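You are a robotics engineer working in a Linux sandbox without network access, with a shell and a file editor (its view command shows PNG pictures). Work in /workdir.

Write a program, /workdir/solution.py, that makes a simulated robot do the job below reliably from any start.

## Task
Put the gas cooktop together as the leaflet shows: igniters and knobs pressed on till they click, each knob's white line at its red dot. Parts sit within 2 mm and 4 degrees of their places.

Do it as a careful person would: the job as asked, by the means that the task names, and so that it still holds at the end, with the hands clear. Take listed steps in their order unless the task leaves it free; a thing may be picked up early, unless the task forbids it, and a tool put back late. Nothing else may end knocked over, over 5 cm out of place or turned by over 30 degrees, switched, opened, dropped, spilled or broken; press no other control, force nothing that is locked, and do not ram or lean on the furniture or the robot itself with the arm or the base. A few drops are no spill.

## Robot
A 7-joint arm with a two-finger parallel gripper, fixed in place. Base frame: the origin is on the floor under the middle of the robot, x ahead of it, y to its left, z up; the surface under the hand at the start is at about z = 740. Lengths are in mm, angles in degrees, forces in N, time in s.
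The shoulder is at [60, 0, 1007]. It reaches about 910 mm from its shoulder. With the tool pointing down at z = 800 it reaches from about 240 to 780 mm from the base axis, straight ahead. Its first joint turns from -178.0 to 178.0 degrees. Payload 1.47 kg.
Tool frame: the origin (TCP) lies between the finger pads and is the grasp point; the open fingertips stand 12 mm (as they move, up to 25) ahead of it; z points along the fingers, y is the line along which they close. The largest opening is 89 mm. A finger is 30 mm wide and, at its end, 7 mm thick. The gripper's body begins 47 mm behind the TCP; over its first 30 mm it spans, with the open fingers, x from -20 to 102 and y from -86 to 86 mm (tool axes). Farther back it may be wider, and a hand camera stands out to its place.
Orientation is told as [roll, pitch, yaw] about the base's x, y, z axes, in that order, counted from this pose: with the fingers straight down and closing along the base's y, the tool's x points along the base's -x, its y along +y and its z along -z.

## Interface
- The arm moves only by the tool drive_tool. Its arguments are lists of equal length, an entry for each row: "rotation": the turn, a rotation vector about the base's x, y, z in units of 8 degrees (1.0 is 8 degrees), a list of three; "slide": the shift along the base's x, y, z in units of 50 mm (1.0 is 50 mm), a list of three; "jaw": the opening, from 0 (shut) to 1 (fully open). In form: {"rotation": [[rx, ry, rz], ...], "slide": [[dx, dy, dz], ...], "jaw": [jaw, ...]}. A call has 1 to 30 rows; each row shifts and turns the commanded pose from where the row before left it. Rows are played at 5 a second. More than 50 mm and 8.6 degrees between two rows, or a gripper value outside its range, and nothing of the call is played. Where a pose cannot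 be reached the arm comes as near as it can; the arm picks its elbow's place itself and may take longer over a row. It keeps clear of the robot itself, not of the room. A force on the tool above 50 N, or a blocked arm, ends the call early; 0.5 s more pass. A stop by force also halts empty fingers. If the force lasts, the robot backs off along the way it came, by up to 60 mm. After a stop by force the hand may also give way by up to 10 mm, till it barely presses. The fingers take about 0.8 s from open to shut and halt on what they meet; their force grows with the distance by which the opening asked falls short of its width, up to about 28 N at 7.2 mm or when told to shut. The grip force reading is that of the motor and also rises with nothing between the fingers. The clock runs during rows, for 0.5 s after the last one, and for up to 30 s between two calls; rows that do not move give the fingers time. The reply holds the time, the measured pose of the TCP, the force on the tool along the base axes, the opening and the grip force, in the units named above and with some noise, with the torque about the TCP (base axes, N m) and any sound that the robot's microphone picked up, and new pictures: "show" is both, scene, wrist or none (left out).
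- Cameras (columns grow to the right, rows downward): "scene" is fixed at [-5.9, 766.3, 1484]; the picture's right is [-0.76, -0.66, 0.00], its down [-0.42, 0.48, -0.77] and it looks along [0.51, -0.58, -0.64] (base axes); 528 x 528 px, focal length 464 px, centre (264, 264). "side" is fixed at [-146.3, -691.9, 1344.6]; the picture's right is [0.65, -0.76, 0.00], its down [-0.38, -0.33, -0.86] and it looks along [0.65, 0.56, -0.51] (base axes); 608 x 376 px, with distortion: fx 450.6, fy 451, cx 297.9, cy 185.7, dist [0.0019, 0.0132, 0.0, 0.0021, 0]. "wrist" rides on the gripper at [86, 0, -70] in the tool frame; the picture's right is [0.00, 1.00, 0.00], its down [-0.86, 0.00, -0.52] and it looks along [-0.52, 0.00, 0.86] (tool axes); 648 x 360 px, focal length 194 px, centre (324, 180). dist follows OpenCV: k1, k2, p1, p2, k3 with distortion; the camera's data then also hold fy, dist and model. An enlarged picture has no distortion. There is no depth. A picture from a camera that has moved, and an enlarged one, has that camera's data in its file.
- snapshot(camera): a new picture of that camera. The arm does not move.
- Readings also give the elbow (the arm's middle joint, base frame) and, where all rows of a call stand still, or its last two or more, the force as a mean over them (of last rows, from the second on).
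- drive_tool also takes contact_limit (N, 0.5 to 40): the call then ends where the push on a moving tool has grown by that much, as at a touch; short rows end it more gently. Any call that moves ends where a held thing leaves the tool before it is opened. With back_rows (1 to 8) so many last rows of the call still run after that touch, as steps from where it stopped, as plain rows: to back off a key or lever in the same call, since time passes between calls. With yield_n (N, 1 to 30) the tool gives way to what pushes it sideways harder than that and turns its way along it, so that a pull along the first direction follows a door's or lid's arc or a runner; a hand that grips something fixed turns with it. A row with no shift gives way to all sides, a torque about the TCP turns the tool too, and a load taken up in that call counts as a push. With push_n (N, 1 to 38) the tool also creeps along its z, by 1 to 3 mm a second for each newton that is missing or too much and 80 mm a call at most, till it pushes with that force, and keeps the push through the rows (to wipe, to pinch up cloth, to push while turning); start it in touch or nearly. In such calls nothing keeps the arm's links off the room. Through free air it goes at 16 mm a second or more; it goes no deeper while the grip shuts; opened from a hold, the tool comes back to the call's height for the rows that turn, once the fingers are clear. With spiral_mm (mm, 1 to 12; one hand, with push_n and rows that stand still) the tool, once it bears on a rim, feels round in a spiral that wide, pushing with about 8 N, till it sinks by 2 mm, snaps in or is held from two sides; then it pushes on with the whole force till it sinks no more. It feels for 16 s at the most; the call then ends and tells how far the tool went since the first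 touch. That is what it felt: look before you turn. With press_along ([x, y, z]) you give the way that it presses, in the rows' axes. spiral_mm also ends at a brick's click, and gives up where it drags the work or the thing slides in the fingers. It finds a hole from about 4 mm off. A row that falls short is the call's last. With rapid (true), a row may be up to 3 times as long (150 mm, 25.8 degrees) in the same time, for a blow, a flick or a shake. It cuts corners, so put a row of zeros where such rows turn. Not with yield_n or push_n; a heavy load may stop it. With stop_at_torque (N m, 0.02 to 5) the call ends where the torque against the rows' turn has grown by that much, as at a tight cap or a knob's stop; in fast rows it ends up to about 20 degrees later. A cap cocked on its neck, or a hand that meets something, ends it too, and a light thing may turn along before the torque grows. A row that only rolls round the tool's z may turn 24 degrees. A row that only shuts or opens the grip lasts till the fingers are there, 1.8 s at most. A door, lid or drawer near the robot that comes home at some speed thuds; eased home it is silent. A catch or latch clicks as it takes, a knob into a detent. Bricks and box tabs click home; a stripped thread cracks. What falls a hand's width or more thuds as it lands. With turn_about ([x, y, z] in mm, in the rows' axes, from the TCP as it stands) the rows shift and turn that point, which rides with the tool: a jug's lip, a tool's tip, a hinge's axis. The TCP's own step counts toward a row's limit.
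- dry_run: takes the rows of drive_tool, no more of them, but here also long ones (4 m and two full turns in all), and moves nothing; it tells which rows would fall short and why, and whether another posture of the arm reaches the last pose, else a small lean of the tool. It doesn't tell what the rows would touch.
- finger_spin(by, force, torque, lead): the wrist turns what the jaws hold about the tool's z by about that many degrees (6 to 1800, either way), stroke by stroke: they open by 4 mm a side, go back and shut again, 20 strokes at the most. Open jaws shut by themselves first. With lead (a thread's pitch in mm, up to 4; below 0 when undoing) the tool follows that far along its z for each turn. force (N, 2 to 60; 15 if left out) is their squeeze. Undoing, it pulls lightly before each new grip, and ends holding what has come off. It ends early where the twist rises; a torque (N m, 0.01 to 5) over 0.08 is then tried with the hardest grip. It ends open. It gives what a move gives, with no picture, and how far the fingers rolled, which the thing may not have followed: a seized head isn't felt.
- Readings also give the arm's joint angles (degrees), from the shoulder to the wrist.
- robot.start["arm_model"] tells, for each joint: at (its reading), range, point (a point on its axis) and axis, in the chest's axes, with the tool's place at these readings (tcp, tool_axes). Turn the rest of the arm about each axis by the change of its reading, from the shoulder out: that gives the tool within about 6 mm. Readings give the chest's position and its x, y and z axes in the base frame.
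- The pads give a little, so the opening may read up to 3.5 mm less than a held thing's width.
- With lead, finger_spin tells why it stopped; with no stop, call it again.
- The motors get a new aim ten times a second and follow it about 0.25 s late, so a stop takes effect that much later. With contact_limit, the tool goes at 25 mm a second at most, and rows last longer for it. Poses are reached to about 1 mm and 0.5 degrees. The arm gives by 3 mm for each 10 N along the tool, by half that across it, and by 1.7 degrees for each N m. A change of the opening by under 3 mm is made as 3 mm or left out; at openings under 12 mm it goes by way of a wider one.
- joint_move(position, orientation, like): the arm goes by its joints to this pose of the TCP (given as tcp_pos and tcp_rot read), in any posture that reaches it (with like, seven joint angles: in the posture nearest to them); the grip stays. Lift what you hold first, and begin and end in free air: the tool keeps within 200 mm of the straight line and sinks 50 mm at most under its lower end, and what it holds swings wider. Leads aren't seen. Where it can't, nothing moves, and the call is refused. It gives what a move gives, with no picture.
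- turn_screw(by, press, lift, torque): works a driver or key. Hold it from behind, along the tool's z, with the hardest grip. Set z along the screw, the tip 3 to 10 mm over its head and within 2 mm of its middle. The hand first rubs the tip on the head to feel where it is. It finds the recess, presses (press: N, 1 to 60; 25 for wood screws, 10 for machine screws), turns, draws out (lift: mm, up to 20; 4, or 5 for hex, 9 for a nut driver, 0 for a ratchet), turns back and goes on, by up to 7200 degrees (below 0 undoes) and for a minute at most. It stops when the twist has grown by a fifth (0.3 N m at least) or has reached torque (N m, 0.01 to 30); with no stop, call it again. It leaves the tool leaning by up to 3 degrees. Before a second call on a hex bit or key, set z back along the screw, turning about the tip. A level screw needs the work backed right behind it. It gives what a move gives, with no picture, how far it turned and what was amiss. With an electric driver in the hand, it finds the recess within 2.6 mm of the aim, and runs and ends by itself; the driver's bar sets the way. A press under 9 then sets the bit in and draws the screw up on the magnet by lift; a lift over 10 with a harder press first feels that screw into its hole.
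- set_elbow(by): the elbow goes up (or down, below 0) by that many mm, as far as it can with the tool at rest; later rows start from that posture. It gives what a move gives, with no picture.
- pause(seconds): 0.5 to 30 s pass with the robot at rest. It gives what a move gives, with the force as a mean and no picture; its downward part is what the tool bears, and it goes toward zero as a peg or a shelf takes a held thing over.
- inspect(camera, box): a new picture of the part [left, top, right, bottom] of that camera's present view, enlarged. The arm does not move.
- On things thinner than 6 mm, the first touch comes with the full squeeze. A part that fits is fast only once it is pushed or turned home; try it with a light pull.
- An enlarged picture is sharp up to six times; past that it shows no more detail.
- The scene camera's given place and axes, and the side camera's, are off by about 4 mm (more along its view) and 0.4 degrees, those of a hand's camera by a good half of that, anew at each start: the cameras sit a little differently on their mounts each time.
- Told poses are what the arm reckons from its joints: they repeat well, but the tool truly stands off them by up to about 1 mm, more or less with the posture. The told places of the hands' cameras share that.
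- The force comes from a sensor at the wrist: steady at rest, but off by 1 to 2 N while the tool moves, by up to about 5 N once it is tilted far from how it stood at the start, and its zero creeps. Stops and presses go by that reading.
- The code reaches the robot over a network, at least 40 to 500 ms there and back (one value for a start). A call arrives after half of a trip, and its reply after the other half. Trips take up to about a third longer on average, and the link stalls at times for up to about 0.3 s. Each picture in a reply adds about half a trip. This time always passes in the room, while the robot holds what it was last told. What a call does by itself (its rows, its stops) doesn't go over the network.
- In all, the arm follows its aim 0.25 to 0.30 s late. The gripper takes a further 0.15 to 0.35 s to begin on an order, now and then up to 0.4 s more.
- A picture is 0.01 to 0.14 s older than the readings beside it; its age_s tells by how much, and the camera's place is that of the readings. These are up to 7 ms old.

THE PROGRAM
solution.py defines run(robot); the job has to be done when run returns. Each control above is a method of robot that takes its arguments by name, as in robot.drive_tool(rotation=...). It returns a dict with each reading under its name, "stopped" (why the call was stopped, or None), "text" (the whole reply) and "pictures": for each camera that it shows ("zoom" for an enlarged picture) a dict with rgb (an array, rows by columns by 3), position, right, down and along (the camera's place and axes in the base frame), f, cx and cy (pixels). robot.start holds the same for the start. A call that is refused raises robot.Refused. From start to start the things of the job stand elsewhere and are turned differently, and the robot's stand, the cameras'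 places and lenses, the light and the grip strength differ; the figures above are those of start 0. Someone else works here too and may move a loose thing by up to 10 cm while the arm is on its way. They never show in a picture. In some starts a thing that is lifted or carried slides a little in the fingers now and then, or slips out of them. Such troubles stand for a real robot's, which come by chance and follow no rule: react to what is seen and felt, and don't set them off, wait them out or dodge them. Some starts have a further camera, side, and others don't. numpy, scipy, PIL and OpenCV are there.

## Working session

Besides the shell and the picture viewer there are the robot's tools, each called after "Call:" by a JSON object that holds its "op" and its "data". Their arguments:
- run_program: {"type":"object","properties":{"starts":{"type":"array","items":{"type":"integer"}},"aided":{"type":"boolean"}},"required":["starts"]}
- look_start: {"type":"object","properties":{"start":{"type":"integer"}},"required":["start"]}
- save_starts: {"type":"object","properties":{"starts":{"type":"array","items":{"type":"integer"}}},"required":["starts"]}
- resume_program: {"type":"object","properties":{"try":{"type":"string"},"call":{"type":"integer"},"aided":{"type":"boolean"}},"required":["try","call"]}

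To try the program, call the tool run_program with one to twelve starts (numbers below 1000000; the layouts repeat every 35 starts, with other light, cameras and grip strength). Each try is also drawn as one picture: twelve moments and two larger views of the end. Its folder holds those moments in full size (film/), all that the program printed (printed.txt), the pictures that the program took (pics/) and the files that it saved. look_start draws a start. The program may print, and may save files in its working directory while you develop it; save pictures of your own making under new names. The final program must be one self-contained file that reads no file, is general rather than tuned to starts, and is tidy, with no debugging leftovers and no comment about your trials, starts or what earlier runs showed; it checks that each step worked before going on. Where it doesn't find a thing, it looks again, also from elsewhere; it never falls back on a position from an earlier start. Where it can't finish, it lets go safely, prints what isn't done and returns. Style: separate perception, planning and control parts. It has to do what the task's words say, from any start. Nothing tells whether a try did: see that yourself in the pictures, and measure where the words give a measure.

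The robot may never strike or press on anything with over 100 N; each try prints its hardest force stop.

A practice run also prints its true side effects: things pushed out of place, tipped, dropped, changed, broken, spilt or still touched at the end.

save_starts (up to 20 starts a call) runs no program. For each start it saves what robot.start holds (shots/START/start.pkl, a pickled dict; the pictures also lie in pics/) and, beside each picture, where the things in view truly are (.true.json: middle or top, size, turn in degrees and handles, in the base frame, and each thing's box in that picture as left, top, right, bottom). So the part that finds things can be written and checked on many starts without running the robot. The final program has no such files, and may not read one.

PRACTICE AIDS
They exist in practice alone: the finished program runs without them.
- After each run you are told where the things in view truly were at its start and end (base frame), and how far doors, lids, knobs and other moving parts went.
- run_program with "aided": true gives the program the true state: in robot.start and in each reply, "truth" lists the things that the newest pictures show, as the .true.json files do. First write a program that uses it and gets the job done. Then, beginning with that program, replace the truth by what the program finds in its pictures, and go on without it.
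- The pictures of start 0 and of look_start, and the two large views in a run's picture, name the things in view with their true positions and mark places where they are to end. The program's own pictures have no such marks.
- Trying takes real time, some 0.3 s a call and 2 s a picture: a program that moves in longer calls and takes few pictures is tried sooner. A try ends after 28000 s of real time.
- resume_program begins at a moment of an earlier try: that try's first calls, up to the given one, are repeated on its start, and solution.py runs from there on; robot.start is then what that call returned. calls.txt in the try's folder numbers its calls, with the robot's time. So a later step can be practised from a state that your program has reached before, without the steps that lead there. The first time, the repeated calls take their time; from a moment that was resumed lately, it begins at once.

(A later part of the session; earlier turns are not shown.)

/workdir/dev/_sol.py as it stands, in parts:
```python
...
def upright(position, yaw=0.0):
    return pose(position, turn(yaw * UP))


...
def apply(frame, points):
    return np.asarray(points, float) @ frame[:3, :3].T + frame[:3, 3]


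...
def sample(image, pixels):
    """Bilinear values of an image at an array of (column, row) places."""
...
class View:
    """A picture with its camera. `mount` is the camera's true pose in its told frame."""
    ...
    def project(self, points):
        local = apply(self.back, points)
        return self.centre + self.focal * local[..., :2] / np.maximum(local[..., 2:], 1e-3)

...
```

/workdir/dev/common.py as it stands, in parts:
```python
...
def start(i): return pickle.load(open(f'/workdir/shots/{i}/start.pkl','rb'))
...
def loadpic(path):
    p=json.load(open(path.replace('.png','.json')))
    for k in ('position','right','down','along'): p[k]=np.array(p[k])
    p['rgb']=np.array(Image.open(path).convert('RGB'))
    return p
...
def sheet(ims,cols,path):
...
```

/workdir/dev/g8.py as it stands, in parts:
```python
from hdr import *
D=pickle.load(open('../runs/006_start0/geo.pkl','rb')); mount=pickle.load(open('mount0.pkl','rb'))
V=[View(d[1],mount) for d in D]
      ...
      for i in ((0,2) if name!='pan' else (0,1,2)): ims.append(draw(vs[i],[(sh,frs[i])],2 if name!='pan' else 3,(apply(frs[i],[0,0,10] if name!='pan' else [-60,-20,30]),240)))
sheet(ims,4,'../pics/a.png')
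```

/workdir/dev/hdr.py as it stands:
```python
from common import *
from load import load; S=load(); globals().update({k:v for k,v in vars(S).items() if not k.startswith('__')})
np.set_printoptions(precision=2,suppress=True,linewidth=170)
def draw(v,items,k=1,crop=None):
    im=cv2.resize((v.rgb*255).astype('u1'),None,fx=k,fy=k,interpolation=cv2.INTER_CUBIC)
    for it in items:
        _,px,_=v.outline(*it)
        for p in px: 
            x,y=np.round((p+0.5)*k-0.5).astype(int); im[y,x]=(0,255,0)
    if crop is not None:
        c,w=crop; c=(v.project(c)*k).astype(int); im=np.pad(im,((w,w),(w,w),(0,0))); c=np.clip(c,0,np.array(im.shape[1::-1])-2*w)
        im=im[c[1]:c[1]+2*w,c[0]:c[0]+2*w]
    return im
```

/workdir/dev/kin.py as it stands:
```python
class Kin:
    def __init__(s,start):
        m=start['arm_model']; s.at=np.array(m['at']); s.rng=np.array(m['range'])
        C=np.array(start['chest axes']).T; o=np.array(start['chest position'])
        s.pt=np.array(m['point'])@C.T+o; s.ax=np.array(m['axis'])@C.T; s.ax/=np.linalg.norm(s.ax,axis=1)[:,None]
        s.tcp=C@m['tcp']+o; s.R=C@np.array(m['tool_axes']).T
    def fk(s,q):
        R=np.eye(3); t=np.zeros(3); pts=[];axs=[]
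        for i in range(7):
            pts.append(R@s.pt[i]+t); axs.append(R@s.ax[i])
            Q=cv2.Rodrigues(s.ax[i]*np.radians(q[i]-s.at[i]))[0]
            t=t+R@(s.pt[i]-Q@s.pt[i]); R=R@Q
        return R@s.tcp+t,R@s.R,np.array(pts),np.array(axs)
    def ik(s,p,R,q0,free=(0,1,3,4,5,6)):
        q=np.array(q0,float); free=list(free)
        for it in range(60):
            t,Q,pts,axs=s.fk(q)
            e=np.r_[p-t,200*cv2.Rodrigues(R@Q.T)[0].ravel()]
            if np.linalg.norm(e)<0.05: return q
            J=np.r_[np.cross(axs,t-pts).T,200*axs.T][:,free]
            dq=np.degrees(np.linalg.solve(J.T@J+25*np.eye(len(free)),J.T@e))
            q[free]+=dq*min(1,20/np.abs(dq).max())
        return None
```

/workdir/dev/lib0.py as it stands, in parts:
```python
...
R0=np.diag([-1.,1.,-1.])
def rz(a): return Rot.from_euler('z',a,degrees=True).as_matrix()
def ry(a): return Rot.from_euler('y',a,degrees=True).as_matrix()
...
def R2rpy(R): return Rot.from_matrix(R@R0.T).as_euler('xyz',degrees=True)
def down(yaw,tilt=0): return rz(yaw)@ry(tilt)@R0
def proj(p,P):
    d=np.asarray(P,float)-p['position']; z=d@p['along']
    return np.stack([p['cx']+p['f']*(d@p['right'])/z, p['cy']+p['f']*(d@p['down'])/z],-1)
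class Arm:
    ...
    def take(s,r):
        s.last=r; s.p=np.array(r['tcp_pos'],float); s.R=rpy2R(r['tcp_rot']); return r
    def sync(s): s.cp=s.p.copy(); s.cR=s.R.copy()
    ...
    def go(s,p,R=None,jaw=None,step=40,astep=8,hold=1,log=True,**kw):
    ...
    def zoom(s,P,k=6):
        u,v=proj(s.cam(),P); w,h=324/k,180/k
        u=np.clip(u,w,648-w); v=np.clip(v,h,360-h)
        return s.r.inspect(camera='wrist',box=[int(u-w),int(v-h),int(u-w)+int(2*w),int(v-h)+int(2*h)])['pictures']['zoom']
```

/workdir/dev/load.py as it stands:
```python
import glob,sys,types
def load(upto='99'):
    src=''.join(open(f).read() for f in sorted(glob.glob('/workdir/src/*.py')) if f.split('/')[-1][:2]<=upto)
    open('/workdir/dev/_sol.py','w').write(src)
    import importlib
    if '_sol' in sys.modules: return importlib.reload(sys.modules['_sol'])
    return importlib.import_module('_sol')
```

View /workdir/pics/a.png

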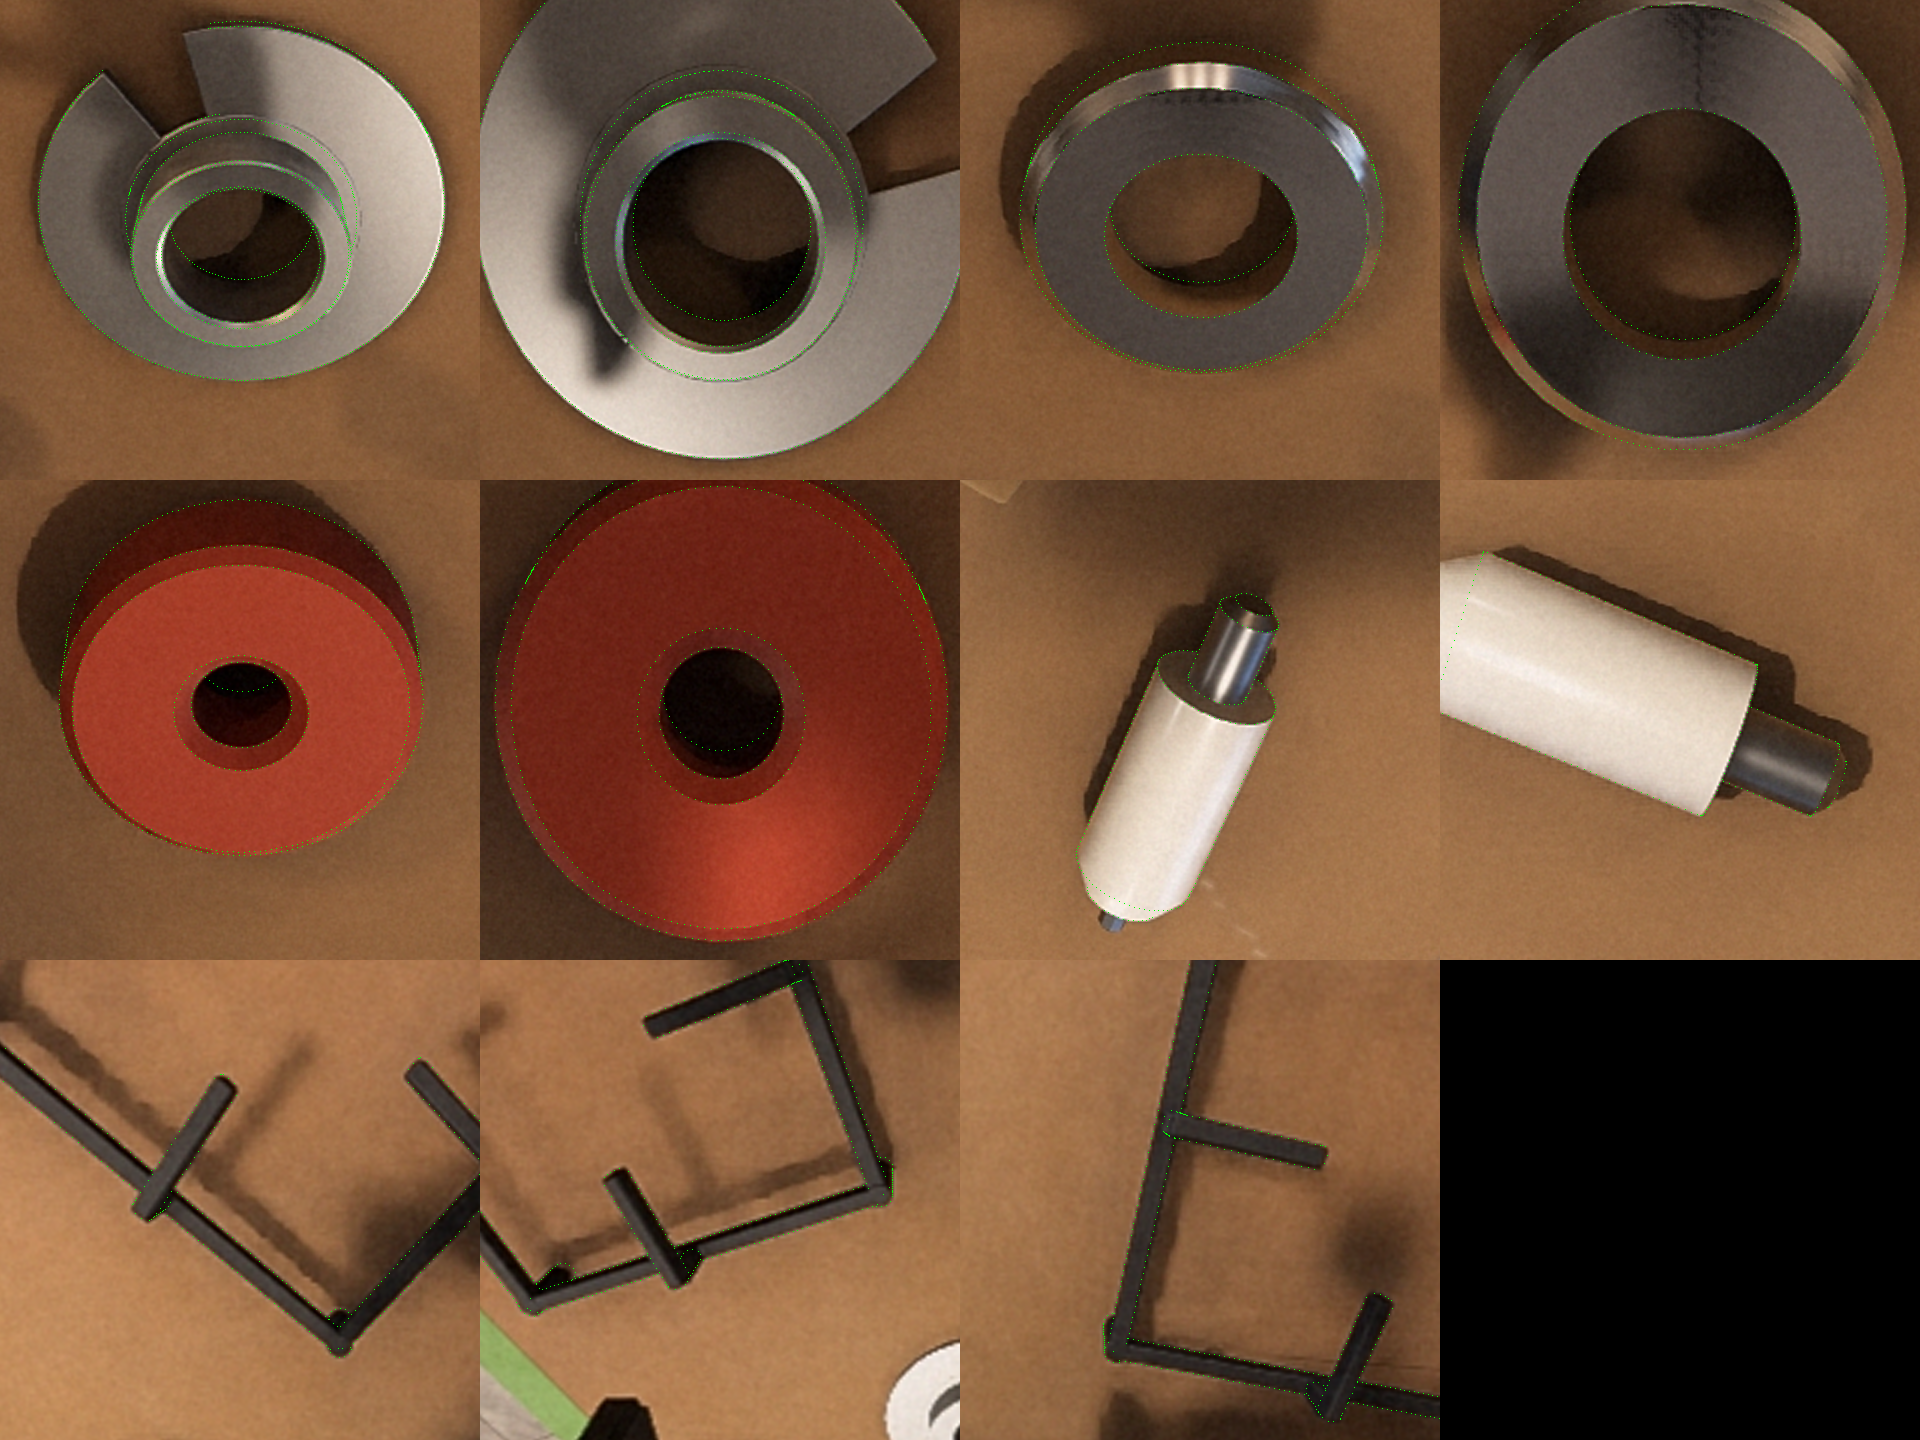

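```bash
cd /workdir/dev; cat > g9.py <<'EOF'
from hdr import *
D=pickle.load(open('../runs/006_start0/geo.pkl','rb')); mount=pickle.load(open('mount0.pkl','rb'))
V=[View(d[1],mount) for d in D]
def flat(v,f,x0,x1,y0,y1,res,plane):
    X,Y=np.meshgrid(np.arange(x0,x1,res),np.arange(y1,y0,-res))
    im=(255*sample(v.rgb,v.project(apply(f,plane(X,Y))))**0.8).astype('u1')
    for x in range(int(np.ceil(x0/5))*5,int(x1),5): im[:,int((x-x0)/res)]//=2; cv2.putText(im,str(x),(int((x-x0)/res),10),0,0.35,(0,255,255)) if x%10==0 else 0
    for y in range(int(np.ceil(y0/5))*5+5,int(y1),5): im[int((y1-y)/res)]//=2; cv2.putText(im,str(y),(0,int((y1-y)/res)),0,0.35,(0,255,255))
    return im
a=flat(V[27],upright([482.7,-367.1,740.3],255),15,55,-20,20,0.08,lambda X,Y:np.stack([X,Y,0*X+3.7],-1))
b=flat(V[59],upright([472.4,379.9,740.3],-28.5),15,55,-20,20,0.08,lambda X,Y:np.stack([X,Y,0*X+3.7],-1))
p=loadpic('../runs/004_start0/pics/039_zoom.png')
c=(255*(p['rgb']/255.)**0.7).astype('u1')
sheet([a,b,cv2.resize(c[20:470],None,fx=1.4,fy=1.4)],3,'../pics/a.png')
EOF
python3 g9.py
```

```text
(no output)
```

View /workdir/pics/a.png

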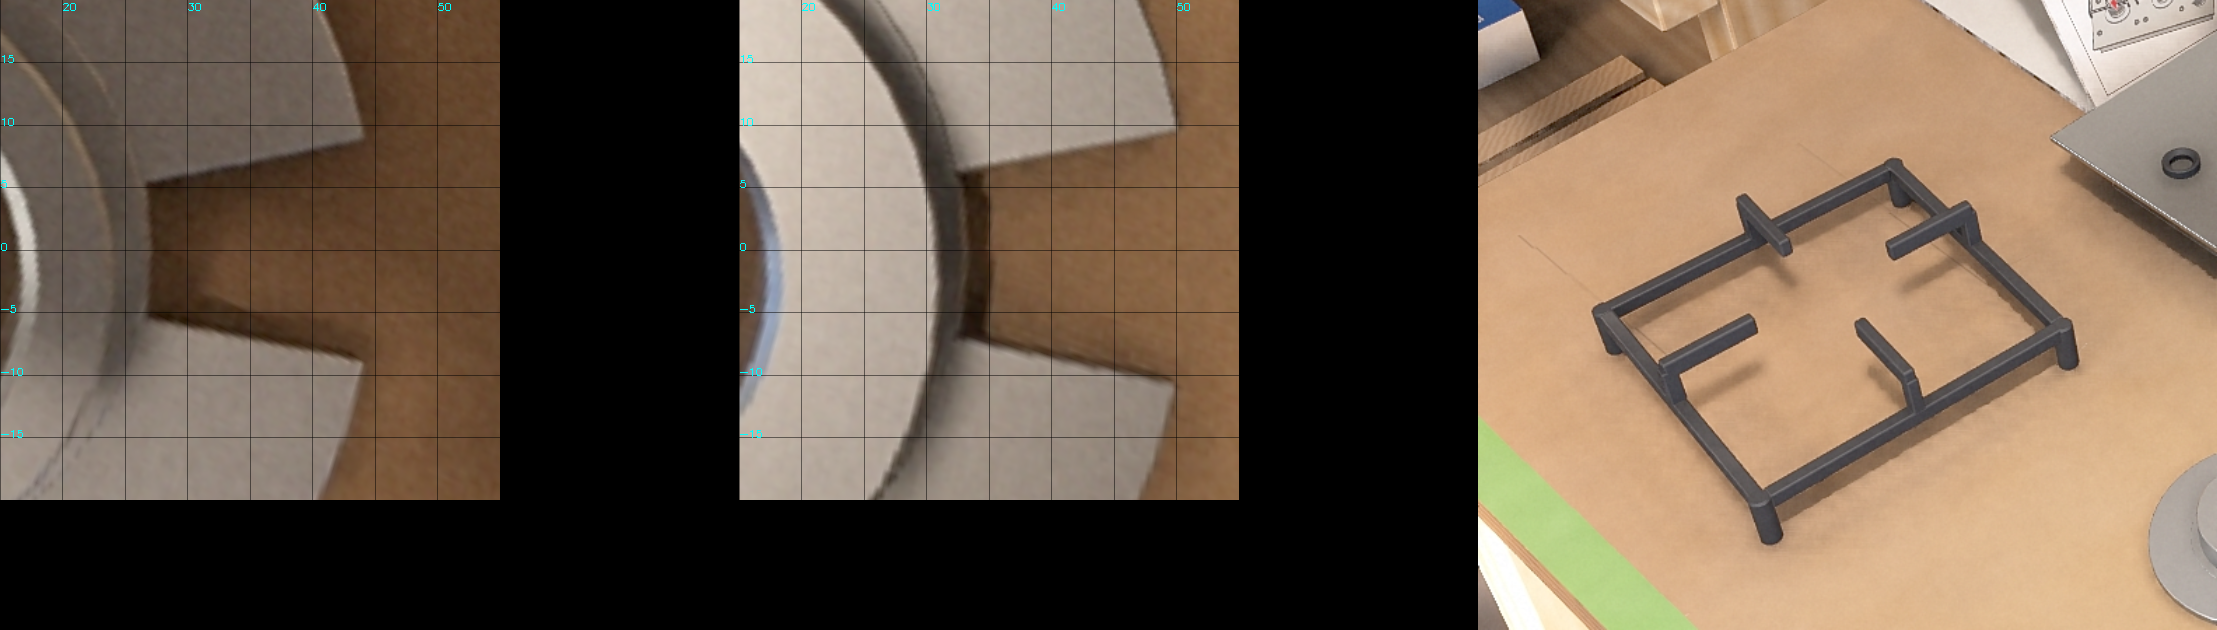

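```bash
cd /workdir; cat > dev/e5.py <<'EOF'
import pickle
def tip(w): return 12+np.sqrt(55**2-(35.465-(88.8-w)/2)**2)-42.039
def run(robot):
    a=Arm(robot); k=Kin(robot.start); D=[]
    sc=robot.start['pictures']['scene']
    def jm(p,R,q0=None):
        p=np.array(p,float); q1=np.degrees(np.arctan2(p[1],p[0]-60)); yaw=np.degrees(np.arctan2(-R[0,1],R[1,1]))
        q=k.ik(p,R,[q1,10,0,120,0,50,(q1-yaw)%360-180])
        r=a.take(robot.joint_move(position=p.tolist(),orientation=R2rpy(R).tolist(),like=q.tolist())); a.sync()
    def shot(tag,P,w):
        u,v=proj(sc,P); p=robot.inspect(camera='scene',box=[int(u-w),int(v-w),int(u+w),int(v+w)])['pictures']['zoom']
        D.append((tag,p,a.p.copy(),a.R.copy(),a.last['gripper_width']))
    jm([500,0,1000],down(180))
    P=np.array([520,170,960.]); e=sc['position']-P-[0,0,40]; e/=np.linalg.norm(e)
    z=np.array([0,0,-1.]); z-=e*(z@e); z/=np.linalg.norm(z)
    R=np.c_[np.cross(-e,z),-e,z]
    a.go(P,R,jaw=10,hold=5); shot('side',a.p-a.R[:,2]*50,65)
    R=np.c_[-e,np.cross(z,-e),z]
    for j in (10,62):
        a.go(P,R,jaw=j,hold=5); shot('front',a.p-a.R[:,2]*30,55)
    a.go([528,97,900],down(180),log=False)
    for lean,side in ((0,90),(60,90),(-30,90),(60,270)):
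        R=down(side,lean); low=tip(9)*np.cos(np.radians(lean))+15*abs(np.sin(np.radians(lean)))
        a.go([528,97,880],down(side),log=False)
        a.go([528,97,880],R,jaw=9,log=False); a.go([528,97,780+low+4],step=20)
        a.go([528,97,780+low-5],step=0.7,contact_limit=3,hold=0,log=False); r=a.take(robot.pause(seconds=0.5))
        print('LEAN',lean,'sharp corner z',round(a.p[2]-tip(9)*-a.R[2,2]-15*abs(a.R[2,0]),2),r['contact_force'])
        a.go([528,97,880],log=False);a.go([528,97,880],down(side),log=False)
    # knob
    P=[351.7,376.2]; R=down(118+180+180); w=11.5
    jm(P+[880],R); a.go(P+[756+tip(w)+25],jaw=w+14,hold=4,log=False); a.go(P+[755.5+tip(w)],step=5,log=False); a.go(P+[755.5+tip(w)],jaw=0,hold=6)
    a.go(P+[880],step=15,hold=3)
    D.append(('knobw',a.zoom(a.p-[0,0,tip(w)],2),a.p.copy(),a.R.copy(),0))
    a.go([480,250,950],down(130),log=False)
    a.go([400,300,1050],rz(135)@ry(-85)@rz(180)@R0,log=False); shot('knob',a.p+a.R[:,2]*30,44)
    a.go([480,250,950],down(130),log=False)
    S=[509.5,-154.2]; R=down(180); a.go(S+[900],R,log=False); b=15.5+tip(w); a.go(S+[804+b],step=15); 
    a.go(S+[804+b]+np.r_[S-a.p[:2],0][:0].tolist(),log=False)
    a.go(S+[782+b],step=1,contact_limit=4,hold=0); print('knob bottom',a.p[2]-b)
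    for n in (10,18,26,34):
        r=a.take(robot.drive_tool(rotation=[[0,0,0]]*8,slide=[[0,0,0]]*8,jaw=[0]*8,push_n=n)); a.sync(); print(n,'knob bottom',round(a.p[2]-b,1),r['contact_force'],r['stopped'],{x:y for x,y in r.items() if x not in robot.start and x!='text'})
        if 'click' in r['text']: print(r['text']); break
    a.go(a.p,jaw=26,hold=4); a.go(S+[900],log=False); D.append(('knobon',a.zoom(S+[805],4),a.p.copy(),a.R.copy(),0))
    # pan support by its near prong
    c=np.array([700.,438.5,0]); u=rz(-6)@[1,0,0]; lean=25; R=down(-6+180,lean); G=c-50*u+[0,0,786]; p=G-R[:,2]*(tip(6)-5)
    a.go([600,300,920],down(180),log=False); a.go(p+[0,0,50],R,jaw=24); a.go(p,step=5); a.go(p,jaw=0,hold=6); r=a.go(p+[0,0,20],step=3,hold=4); print(r['wrist_torque'])
    D.append(('panw',robot.snapshot(camera='wrist')['pictures']['wrist'],a.p.copy(),a.R.copy(),0)); shot('pan',c+[0,0,790],75)
    a.go(p+[0,0,1],step=3); a.go(p,jaw=24,hold=5); a.go(p+[0,0,80]);a.go([500,200,900],down(180),log=False)
    # igniter by its ends
    P=[395.3+8,106.2]; R=down(187); w=29
    a.go(P+[860],R,jaw=38,log=False); a.go(P+[741+tip(w)+20],log=False); a.go(P+[741+tip(w)],step=2,contact_limit=4); a.go(a.p,jaw=0,hold=6); a.go(P+[825],step=10,hold=3)
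    D.append(('ignw',a.zoom(a.p-[0,0,tip(w)],3),a.p.copy(),a.R.copy(),0))
    a.go([528,97,825],step=15); a.go([528,97,781.3+tip(w)],step=2); a.go(a.p,jaw=38,hold=5); a.go([528,97,860],show='wrist')
    pickle.dump(D,open('geo.pkl','wb'))
EOF
cat dev/lib0.py dev/kin.py dev/e5.py > solution.py
```

```text
(no output)
```

Call:
{"op": "run_program", "data": {"starts": [0]}}

```text
start 0: the program ran to its end; ended at 180 s after 78 calls; force stops 0; side effects: none; picture: runs/008_start0/film.png
truly, at the start (base frame, mm): large burner base middle [473.0, 380.0, 749.0], turned -119.0 degrees; large burner crown middle [464.0, 528.0, 749.0], turned -164.0 degrees; large burner cap middle [361.0, 513.0, 747.0], turned -141.0 degrees; pan support middle [701.0, 439.0, 766.0], turned -6.0 degrees; knob seal middle [388.0, -149.0, 744.0], turned 103.0 degrees; knob collar middle [380.0, 6.0, 745.0], turned 168.0 degrees; small burner base middle [483.0, -366.0, 749.0], turned 165.0 degrees; small burner crown middle [596.0, -382.0, 749.0], turned -91.0 degrees; small burner cap middle [382.0, -449.0, 747.0], turned 179.0 degrees; pan support middle [783.0, -391.0, 766.0], turned -47.0 degrees; knob seal middle [392.0, 196.0, 744.0], turned -81.0 degrees; knob collar middle [369.0, -253.0, 745.0], turned 128.0 degrees; igniter middle [331.0, 174.0, 744.0], turned -79.0 degrees; burner knob middle [353.0, 377.0, 753.0], turned 28.0 degrees; igniter middle [396.0, 107.0, 744.0], turned 97.0 degrees; burner knob middle [386.0, 266.0, 753.0], turned 172.0 degrees
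truly, at the end (base frame, mm): large burner base middle [473.0, 380.0, 749.0], turned -119.0 degrees; large burner crown middle [464.0, 528.0, 749.0], turned -164.0 degrees; large burner cap middle [361.0, 513.0, 747.0], turned -141.0 degrees; pan support middle [701.0, 439.0, 766.0], turned -6.0 degrees; knob seal middle [388.0, -149.0, 744.0], turned 103.0 degrees; knob collar middle [380.0, 6.0, 745.0], turned 168.0 degrees; small burner base middle [483.0, -366.0, 749.0], turned 165.0 degrees; small burner crown middle [596.0, -382.0, 749.0], turned -91.0 degrees; small burner cap middle [382.0, -449.0, 747.0], turned 179.0 degrees; pan support middle [783.0, -391.0, 766.0], turned -47.0 degrees; knob seal middle [392.0, 196.0, 744.0], turned -81.0 degrees; knob collar middle [369.0, -253.0, 745.0], turned 128.0 degrees; igniter middle [331.0, 174.0, 744.0], turned -79.0 degrees; burner knob middle [532.0, -148.0, 792.0], turned 117.0 degrees; igniter middle [396.0, 107.0, 744.0], turned 97.0 degrees; burner knob middle [386.0, 266.0, 753.0], turned 172.0 degrees
 -> [617.9 401.4 861.9] [-0.7, 15.4, 176.7] F [-0.2, 0.0, -0.2] w 23.2 0.1 None q [175.4, -79.5, -89.2, 76.2, -94.7, 88.6, 75.0]
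go [642.  444.6 803.8] [  0.  25. 174.] -> [617.8 401.1 811.7] [-0.6, 15.4, 176.7] F [0.0, 0.0, 0.4] w 23.2 0.1 None q [174.8, -82.7, -92.9, 77.9, -97.1, 84.4, 76.5]
go [642.  444.6 803.8] [  0.  25. 174.] -> [617.9 401.1 811.9] [-0.6, 15.4, 176.7] F [0.0, -0.1, 0.2] w 0.0 20.9 None q [174.8, -82.7, -92.9, 77.9, -97.1, 84.4, 76.5]
go [642.  444.6 823.8] [  0.  25. 174.] -> [617.6 401.1 832.1] [-0.6, 15.4, 176.7] F [0.1, 0.0, -0.1] w 0.0 20.8 None q [174.9, -81.1, -91.8, 77.5, -95.7, 85.8, 76.0]
[-0.02, 0.01, -0.02]
go [642.  444.6 804.8] [  0.  25. 174.] -> [617.5 401.1 813.2] [-0.6, 15.4, 176.7] F [0.2, 0.1, 0.2] w 0.0 21.1 None q [174.8, -82.3, -93.1, 77.9, -96.7, 84.2, 76.6]
go [642.  444.6 803.8] [  0.  25. 174.] -> [617.5 401.1 812.3] [-0.6, 15.4, 176.7] F [0.0, 0.0, 0.3] w 24.0 0.1 None q [174.8, -82.4, -93.2, 77.9, -96.7, 84.2, 76.6]
go [642.  444.6 883.8] [  0.  25. 174.] -> [618.  399.8 872.1] [-0.9, 15.6, 176.2] F [-0.5, -0.2, 0.4] w 24.0 0.1 None q [175.2, -76.4, -91.4, 76.3, -91.3, 87.0, 75.2]
go [403.3 106.2 765.7] [   0.    0. -173.] -> [378.7  65.5 781.9] [-3.3, -8.5, -169.9] F [-1.2, -0.6, 4.3] w 38.8 0.1 stopped in row 3: the force on the tool changed by as much as was asked; the commanded pose now lies on the row's line, as far along as the tool got q [99.8, -93.0, -85.5, 143.4, -79.3, 97.5, 54.2]
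go [378.7  65.5 781.9] [  -3.3   -8.5 -169.9] -> [380.1  63.6 783.8] [-2.6, -8.8, -170.2] F [0.1, -5.1, 8.9] w 0.0 22.4 None q [100.2, -92.5, -85.1, 143.0, -78.9, 97.9, 54.5]
go [403.3 106.2 825. ] [  -3.3   -8.5 -169.9] -> [403.  106.4 824.7] [-3.1, -8.6, -169.9] F [0.1, 0.0, 0.1] w 0.0 22.2 None q [111.1, -89.4, -79.6, 135.8, -73.1, 98.7, 58.8]
go [528  97 825] [  -3.3   -8.5 -169.9] -> [528.5  97.4 824.4] [-3.2, -8.7, -169.9] F [0.0, 0.1, -0.1] w 0.0 22.7 None q [125.0, -87.5, -82.1, 110.1, -76.4, 100.2, 46.9]
go [528.  97. 806.] [  -3.3   -8.5 -169.9] -> [528.6  97.2 805.6] [-3.1, -8.6, -169.9] F [0.1, -0.1, 0.6] w 0.0 22.1 None q [124.7, -88.3, -84.3, 110.7, -78.0, 98.5, 46.7]
go [528.6  97.2 805.6] [  -3.3   -8.5 -169.9] -> [528.3  97.1 806.3] [-3.1, -8.6, -169.9] F [0.0, 0.6, 2.8] w 38.0 0.1 None q [124.7, -88.2, -84.2, 110.7, -78.0, 98.5, 46.8]
go [528  97 860] [  -3.3   -8.5 -169.9] -> [528.   97.5 859.6] [-3.1, -8.6, -169.9] F [0.1, 0.1, 0.2] w 38.0 0.1 None q [125.7, -85.1, -78.7, 108.5, -73.1, 102.8, 47.1]
```

```bash
cd /workdir && ls -la . src dev runs && cat runs/008_start0/printed.txt | cut -c1-260
```

```text
.:
total 40
drwxr-xr-x  8 agent agent 4096 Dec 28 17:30 .
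drwxr-xr-x 22 root  root  4096 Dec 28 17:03 ..
drwxr-xr-x  2 agent agent 4096 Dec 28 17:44 dev
drwxr-xr-x  2 agent agent 4096 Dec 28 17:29 pics
drwxr-xr-x  8 agent agent 4096 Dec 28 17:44 runs
drwxr-xr-x 37 agent agent 4096 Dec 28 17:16 shots
-rw-r--r--  1 agent agent 7486 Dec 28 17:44 solution.py
drwxr-xr-x  2 agent agent 4096 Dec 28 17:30 src
drwxr-xr-x  3 agent agent 4096 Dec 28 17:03 start0

dev:
total 108
drwxr-xr-x 2 agent agent  4096 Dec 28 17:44 .
drwxr-xr-x 8 agent agent  4096 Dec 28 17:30 ..
-rw-r--r-- 1 agent agent 16002 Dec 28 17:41 _sol.py
-rw-r--r-- 1 agent agent  1396 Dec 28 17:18 common.py
-rw-r--r-- 1 agent agent  1094 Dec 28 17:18 e1.py
-rw-r--r-- 1 agent agent  1877 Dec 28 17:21 e2.py
-rw-r--r-- 1 agent agent  2604 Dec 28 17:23 e3.py
-rw-r--r-- 1 agent agent  2150 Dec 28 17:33 e4.py
-rw-r--r-- 1 agent agent  3938 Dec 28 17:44 e5.py
-rw-r--r-- 1 agent agent   347 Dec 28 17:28 g1.py
-rw-r--r-- 1 agent agent  1035 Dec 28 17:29 g2.py
-rw-r--r-- 1 agent agent  1907 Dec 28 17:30 g3.py
-rw-r--r-- 1 agent agent  2446 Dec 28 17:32 g4.py
-rw-r--r-- 1 agent agent  2787 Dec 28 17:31 g5.py
-rw-r--r-- 1 agent agent   300 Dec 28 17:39 g6.py
-rw-r--r-- 1 agent agent  3545 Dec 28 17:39 g7.py
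-rw-r--r-- 1 agent agent  3875 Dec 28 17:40 g8.py
-rw-r--r-- 1 agent agent  1014 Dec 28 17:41 g9.py
-rw-r--r-- 1 agent agent   670 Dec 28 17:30 hdr.py
-rw-r--r-- 1 agent agent  1160 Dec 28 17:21 kin.py
-rw-r--r-- 1 agent agent  2388 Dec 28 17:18 lib0.py
-rw-r--r-- 1 agent agent   340 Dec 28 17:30 load.py
-rw-r--r-- 1 agent agent   278 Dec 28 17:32 mount0.pkl
-rw-r--r-- 1 agent agent  4025 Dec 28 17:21 t.py

runs:
total 32
drwxr-xr-x 8 agent agent 4096 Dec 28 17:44 .
drwxr-xr-x 8 agent agent 4096 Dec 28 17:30 ..
drwxr-xr-x 4 agent agent 4096 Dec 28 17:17 003_start0
drwxr-xr-x 4 agent agent 4096 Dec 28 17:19 004_start0
drwxr-xr-x 4 agent agent 4096 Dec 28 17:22 005_start0
drwxr-xr-x 4 agent agent 4096 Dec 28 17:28 006_start0
drwxr-xr-x 4 agent agent 4096 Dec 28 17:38 007_start0
drwxr-xr-x 4 agent agent 4096 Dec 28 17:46 008_start0

src:
total 32
drwxr-xr-x 2 agent agent 4096 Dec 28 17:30 .
drwxr-xr-x 8 agent agent 4096 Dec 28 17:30 ..
-rw-r--r-- 1 agent agent 1909 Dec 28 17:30 10_geometry.py
-rw-r--r-- 1 agent agent 6113 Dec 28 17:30 20_solids.py
-rw-r--r-- 1 agent agent 5516 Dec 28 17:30 40_view.py
-rw-r--r-- 1 agent agent 2464 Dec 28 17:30 42_fit.py
go [520. 170. 960.] [ -31.3    0.  -138.6] -> [519.3 170.  960.1] [-31.4, 0.2, -138.7] F [-0.1, 0.1, 0.2] w 10.0 0.1 None q [3.5, 16.7, 5.2, 98.8, 24.8, 83.2, -39.7]
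go [520. 170. 960.] [  0.  -31.3 131.4] -> [519.8 169.8 960.1] [-0.2, -31.2, 131.6] F [-0.2, 0.0, 0.1] w 10.0 0.0 None q [10.6, 16.7, -2.9, 98.4, 26.6, 84.1, 48.8]
go [520. 170. 960.] [  0.  -31.3 131.4] -> [519.8 169.8 960.2] [-0.2, -31.2, 131.6] F [-0.2, 0.2, 0.0] w 62.0 0.0 None q [10.6, 16.7, -2.9, 98.4, 26.6, 84.1, 48.8]
go [528.   97.  808.8] [ 0.  0. 90.] -> [527.7  97.5 808.1] [0.0, 0.4, 90.2] F [0.2, -0.1, 0.1] w 9.2 0.1 None q [17.5, 15.5, -5.7, 126.2, 1.9, 38.5, 100.4]
LEAN 0 sharp corner z 779.91 [0.0, 0.2, 0.2]
go [528.   97.  809.4] [-0. 60. 90.] -> [527.9  96.5 809.1] [-0.6, 59.9, 89.4] F [0.6, 0.3, -0.1] w 9.2 0.1 None q [39.6, 40.0, -7.9, 100.2, -42.8, 82.9, 145.0]
LEAN 60 sharp corner z 779.6 [0.6, 0.3, 0.1]
go [528.  97. 813.] [  0. -30.  90.] -> [528.   97.2 813.1] [-0.4, -30.1, 90.4] F [-0.3, 0.1, 0.3] w 9.2 0.0 None q [5.5, 16.8, -4.4, 125.9, 45.8, 46.6, 56.1]
LEAN -30 sharp corner z 780.14 [-0.4, 0.1, 0.4]
go [528.   97.  809.4] [  0.  60. -90.] -> [528.2  97.6 809.2] [0.0, 60.0, -89.9] F [-0.4, 0.0, 0.7] w 9.2 0.0 None q [-17.5, 29.2, 7.0, 119.4, 62.0, 67.8, -145.6]
LEAN 60 sharp corner z 779.79 [-0.5, 0.2, 0.7]
go [351.7 376.2 780.4] [ 1.00e-01 -2.00e-01  1.18e+02] -> [351.1 376.3 780.5] [0.0, -0.1, 118.0] F [0.0, 0.3, 0.4] w 12.0 28.0 None q [50.2, 18.7, 2.0, 127.3, -1.0, 34.0, 114.9]
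go [351.7 376.2 880. ] [ 1.00e-01 -2.00e-01  1.18e+02] -> [351.2 376.  880.2] [0.0, -0.1, 118.0] F [0.0, 0.4, -0.1] w 12.0 28.4 None q [49.7, 7.3, 2.5, 123.3, -0.3, 49.4, 114.4]
go [ 509.5 -154.2  844.4] [  0.   0. 180.] -> [ 538.9 -174.   829.3] [-33.2, 9.7, -143.4] F [3.8, -6.8, 22.3] w 13.2 27.7 None q [124.9, -43.2, -145.7, 88.1, 0.7, 80.1, -63.2]
go [ 509.5 -154.2  822.4] [  0.   0. 180.] -> [ 540.2 -176.4  827.4] [-33.1, 9.7, -143.4] F [0.1, -1.4, 4.0] w 12.8 27.8 stopped in row 6: the force on the tool changed by as much as was asked; the commanded pose now lies on the row's line, as far along as the
knob bottom 787.031297671456
10 knob bottom 786.7 [1.9, -4.4, 9.5] None {'mean force': [1.25, -3.74, 8.05], "joints allow a turn about the tool's z of": [250.0, -150.0]}
18 knob bottom 786.6 [2.5, -7.6, 16.1] None {'mean force': [2.18, -7.31, 15.1], "joints allow a turn about the tool's z of": [250.0, -150.0]}
26 knob bottom 784.1 [4.5, -12.5, 21.8] None {'mean force': [3.98, -11.37, 20.27], "joints allow a turn about the tool's z of": [250.0, -150.0]}
34 knob bottom 784.2 [3.6, -15.2, 30.4] None {'mean force': [3.58, -14.84, 29.44], "joints allow a turn about the tool's z of": [250.0, -150.0]}
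go [ 541.6 -176.1  824.6] [ -32.     9.6 -143.4] -> [ 541.  -176.7  825.3] [-33.0, 9.5, -143.5] F [-0.1, 0.1, 0.5] w 26.4 0.2 None q [123.8, -44.5, -144.1, 87.6, -1.0, 79.9, -62.1]
go [642.  444.6 853.8] [  0.  25. 174.] -> [617.9 401.4 861.9] [-0.7, 15.4, 176.7] F [-0.2, 0.0, -0.2] w 23.2 0.1 None q [175.4, -79.5, -89.2, 76.2, -94.7, 88.6, 75.0]
go [642.  444.6 803.8] [  0.  25. 174.] -> [617.8 401.1 811.7] [-0.6, 15.4, 176.7] F [0.0, 0.0, 0.4] w 23.2 0.1 None q [174.8, -82.7, -92.9, 77.9, -97.1, 84.4, 76.5]
go [642.  444.6 803.8] [  0.  25. 174.] -> [617.9 401.1 811.9] [-0.6, 15.4, 176.7] F [0.0, -0.1, 0.2] w 0.0 20.9 None q [174.8, -82.7, -92.9, 77.9, -97.1, 84.4, 76.5]
go [642.  444.6 823.8] [  0.  25. 174.] -> [617.6 401.1 832.1] [-0.6, 15.4, 176.7] F [0.1, 0.0, -0.1] w 0.0 20.8 None q [174.9, -81.1, -91.8, 77.5, -95.7, 85.8, 76.0]
[-0.02, 0.01, -0.02]
go [642.  444.6 804.8] [  0.  25. 174.] -> [617.5 401.1 813.2] [-0.6, 15.4, 176.7] F [0.2, 0.1, 0.2] w 0.0 21.1 None q [174.8, -82.3, -93.1, 77.9, -96.7, 84.2, 76.6]
go [642.  444.6 803.8] [  0.  25. 174.] -> [617.5 401.1 812.3] [-0.6, 15.4, 176.7] F [0.0, 0.0, 0.3] w 24.0 0.1 None q [174.8, -82.4, -93.2, 77.9, -96.7, 84.2, 76.6]
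go [642.  444.6 883.8] [  0.  25. 174.] -> [618.  399.8 872.1] [-0.9, 15.6, 176.2] F [-0.5, -0.2, 0.4] w 24.0 0.1 None q [175.2, -76.4, -91.4, 76.3, -91.3, 87.0, 75.2]
go [403.3 106.2 765.7] [   0.    0. -173.] -> [378.7  65.5 781.9] [-3.3, -8.5, -169.9] F [-1.2, -0.6, 4.3] w 38.8 0.1 stopped in row 3: the force on the tool changed by as much as was asked; the commanded pose now lies on the row's line, as far along as the to
go [378.7  65.5 781.9] [  -3.3   -8.5 -169.9] -> [380.1  63.6 783.8] [-2.6, -8.8, -170.2] F [0.1, -5.1, 8.9] w 0.0 22.4 None q [100.2, -92.5, -85.1, 143.0, -78.9, 97.9, 54.5]
go [403.3 106.2 825. ] [  -3.3   -8.5 -169.9] -> [403.  106.4 824.7] [-3.1, -8.6, -169.9] F [0.1, 0.0, 0.1] w 0.0 22.2 None q [111.1, -89.4, -79.6, 135.8, -73.1, 98.7, 58.8]
go [528  97 825] [  -3.3   -8.5 -169.9] -> [528.5  97.4 824.4] [-3.2, -8.7, -169.9] F [0.0, 0.1, -0.1] w 0.0 22.7 None q [125.0, -87.5, -82.1, 110.1, -76.4, 100.2, 46.9]
go [528.  97. 806.] [  -3.3   -8.5 -169.9] -> [528.6  97.2 805.6] [-3.1, -8.6, -169.9] F [0.1, -0.1, 0.6] w 0.0 22.1 None q [124.7, -88.3, -84.3, 110.7, -78.0, 98.5, 46.7]
go [528.6  97.2 805.6] [  -3.3   -8.5 -169.9] -> [528.3  97.1 806.3] [-3.1, -8.6, -169.9] F [0.0, 0.6, 2.8] w 38.0 0.1 None q [124.7, -88.2, -84.2, 110.7, -78.0, 98.5, 46.8]
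go [528  97 860] [  -3.3   -8.5 -169.9] -> [528.   97.5 859.6] [-3.1, -8.6, -169.9] F [0.1, 0.1, 0.2] w 38.0 0.1 None q [125.7, -85.1, -78.7, 108.5, -73.1, 102.8, 47.1]
```

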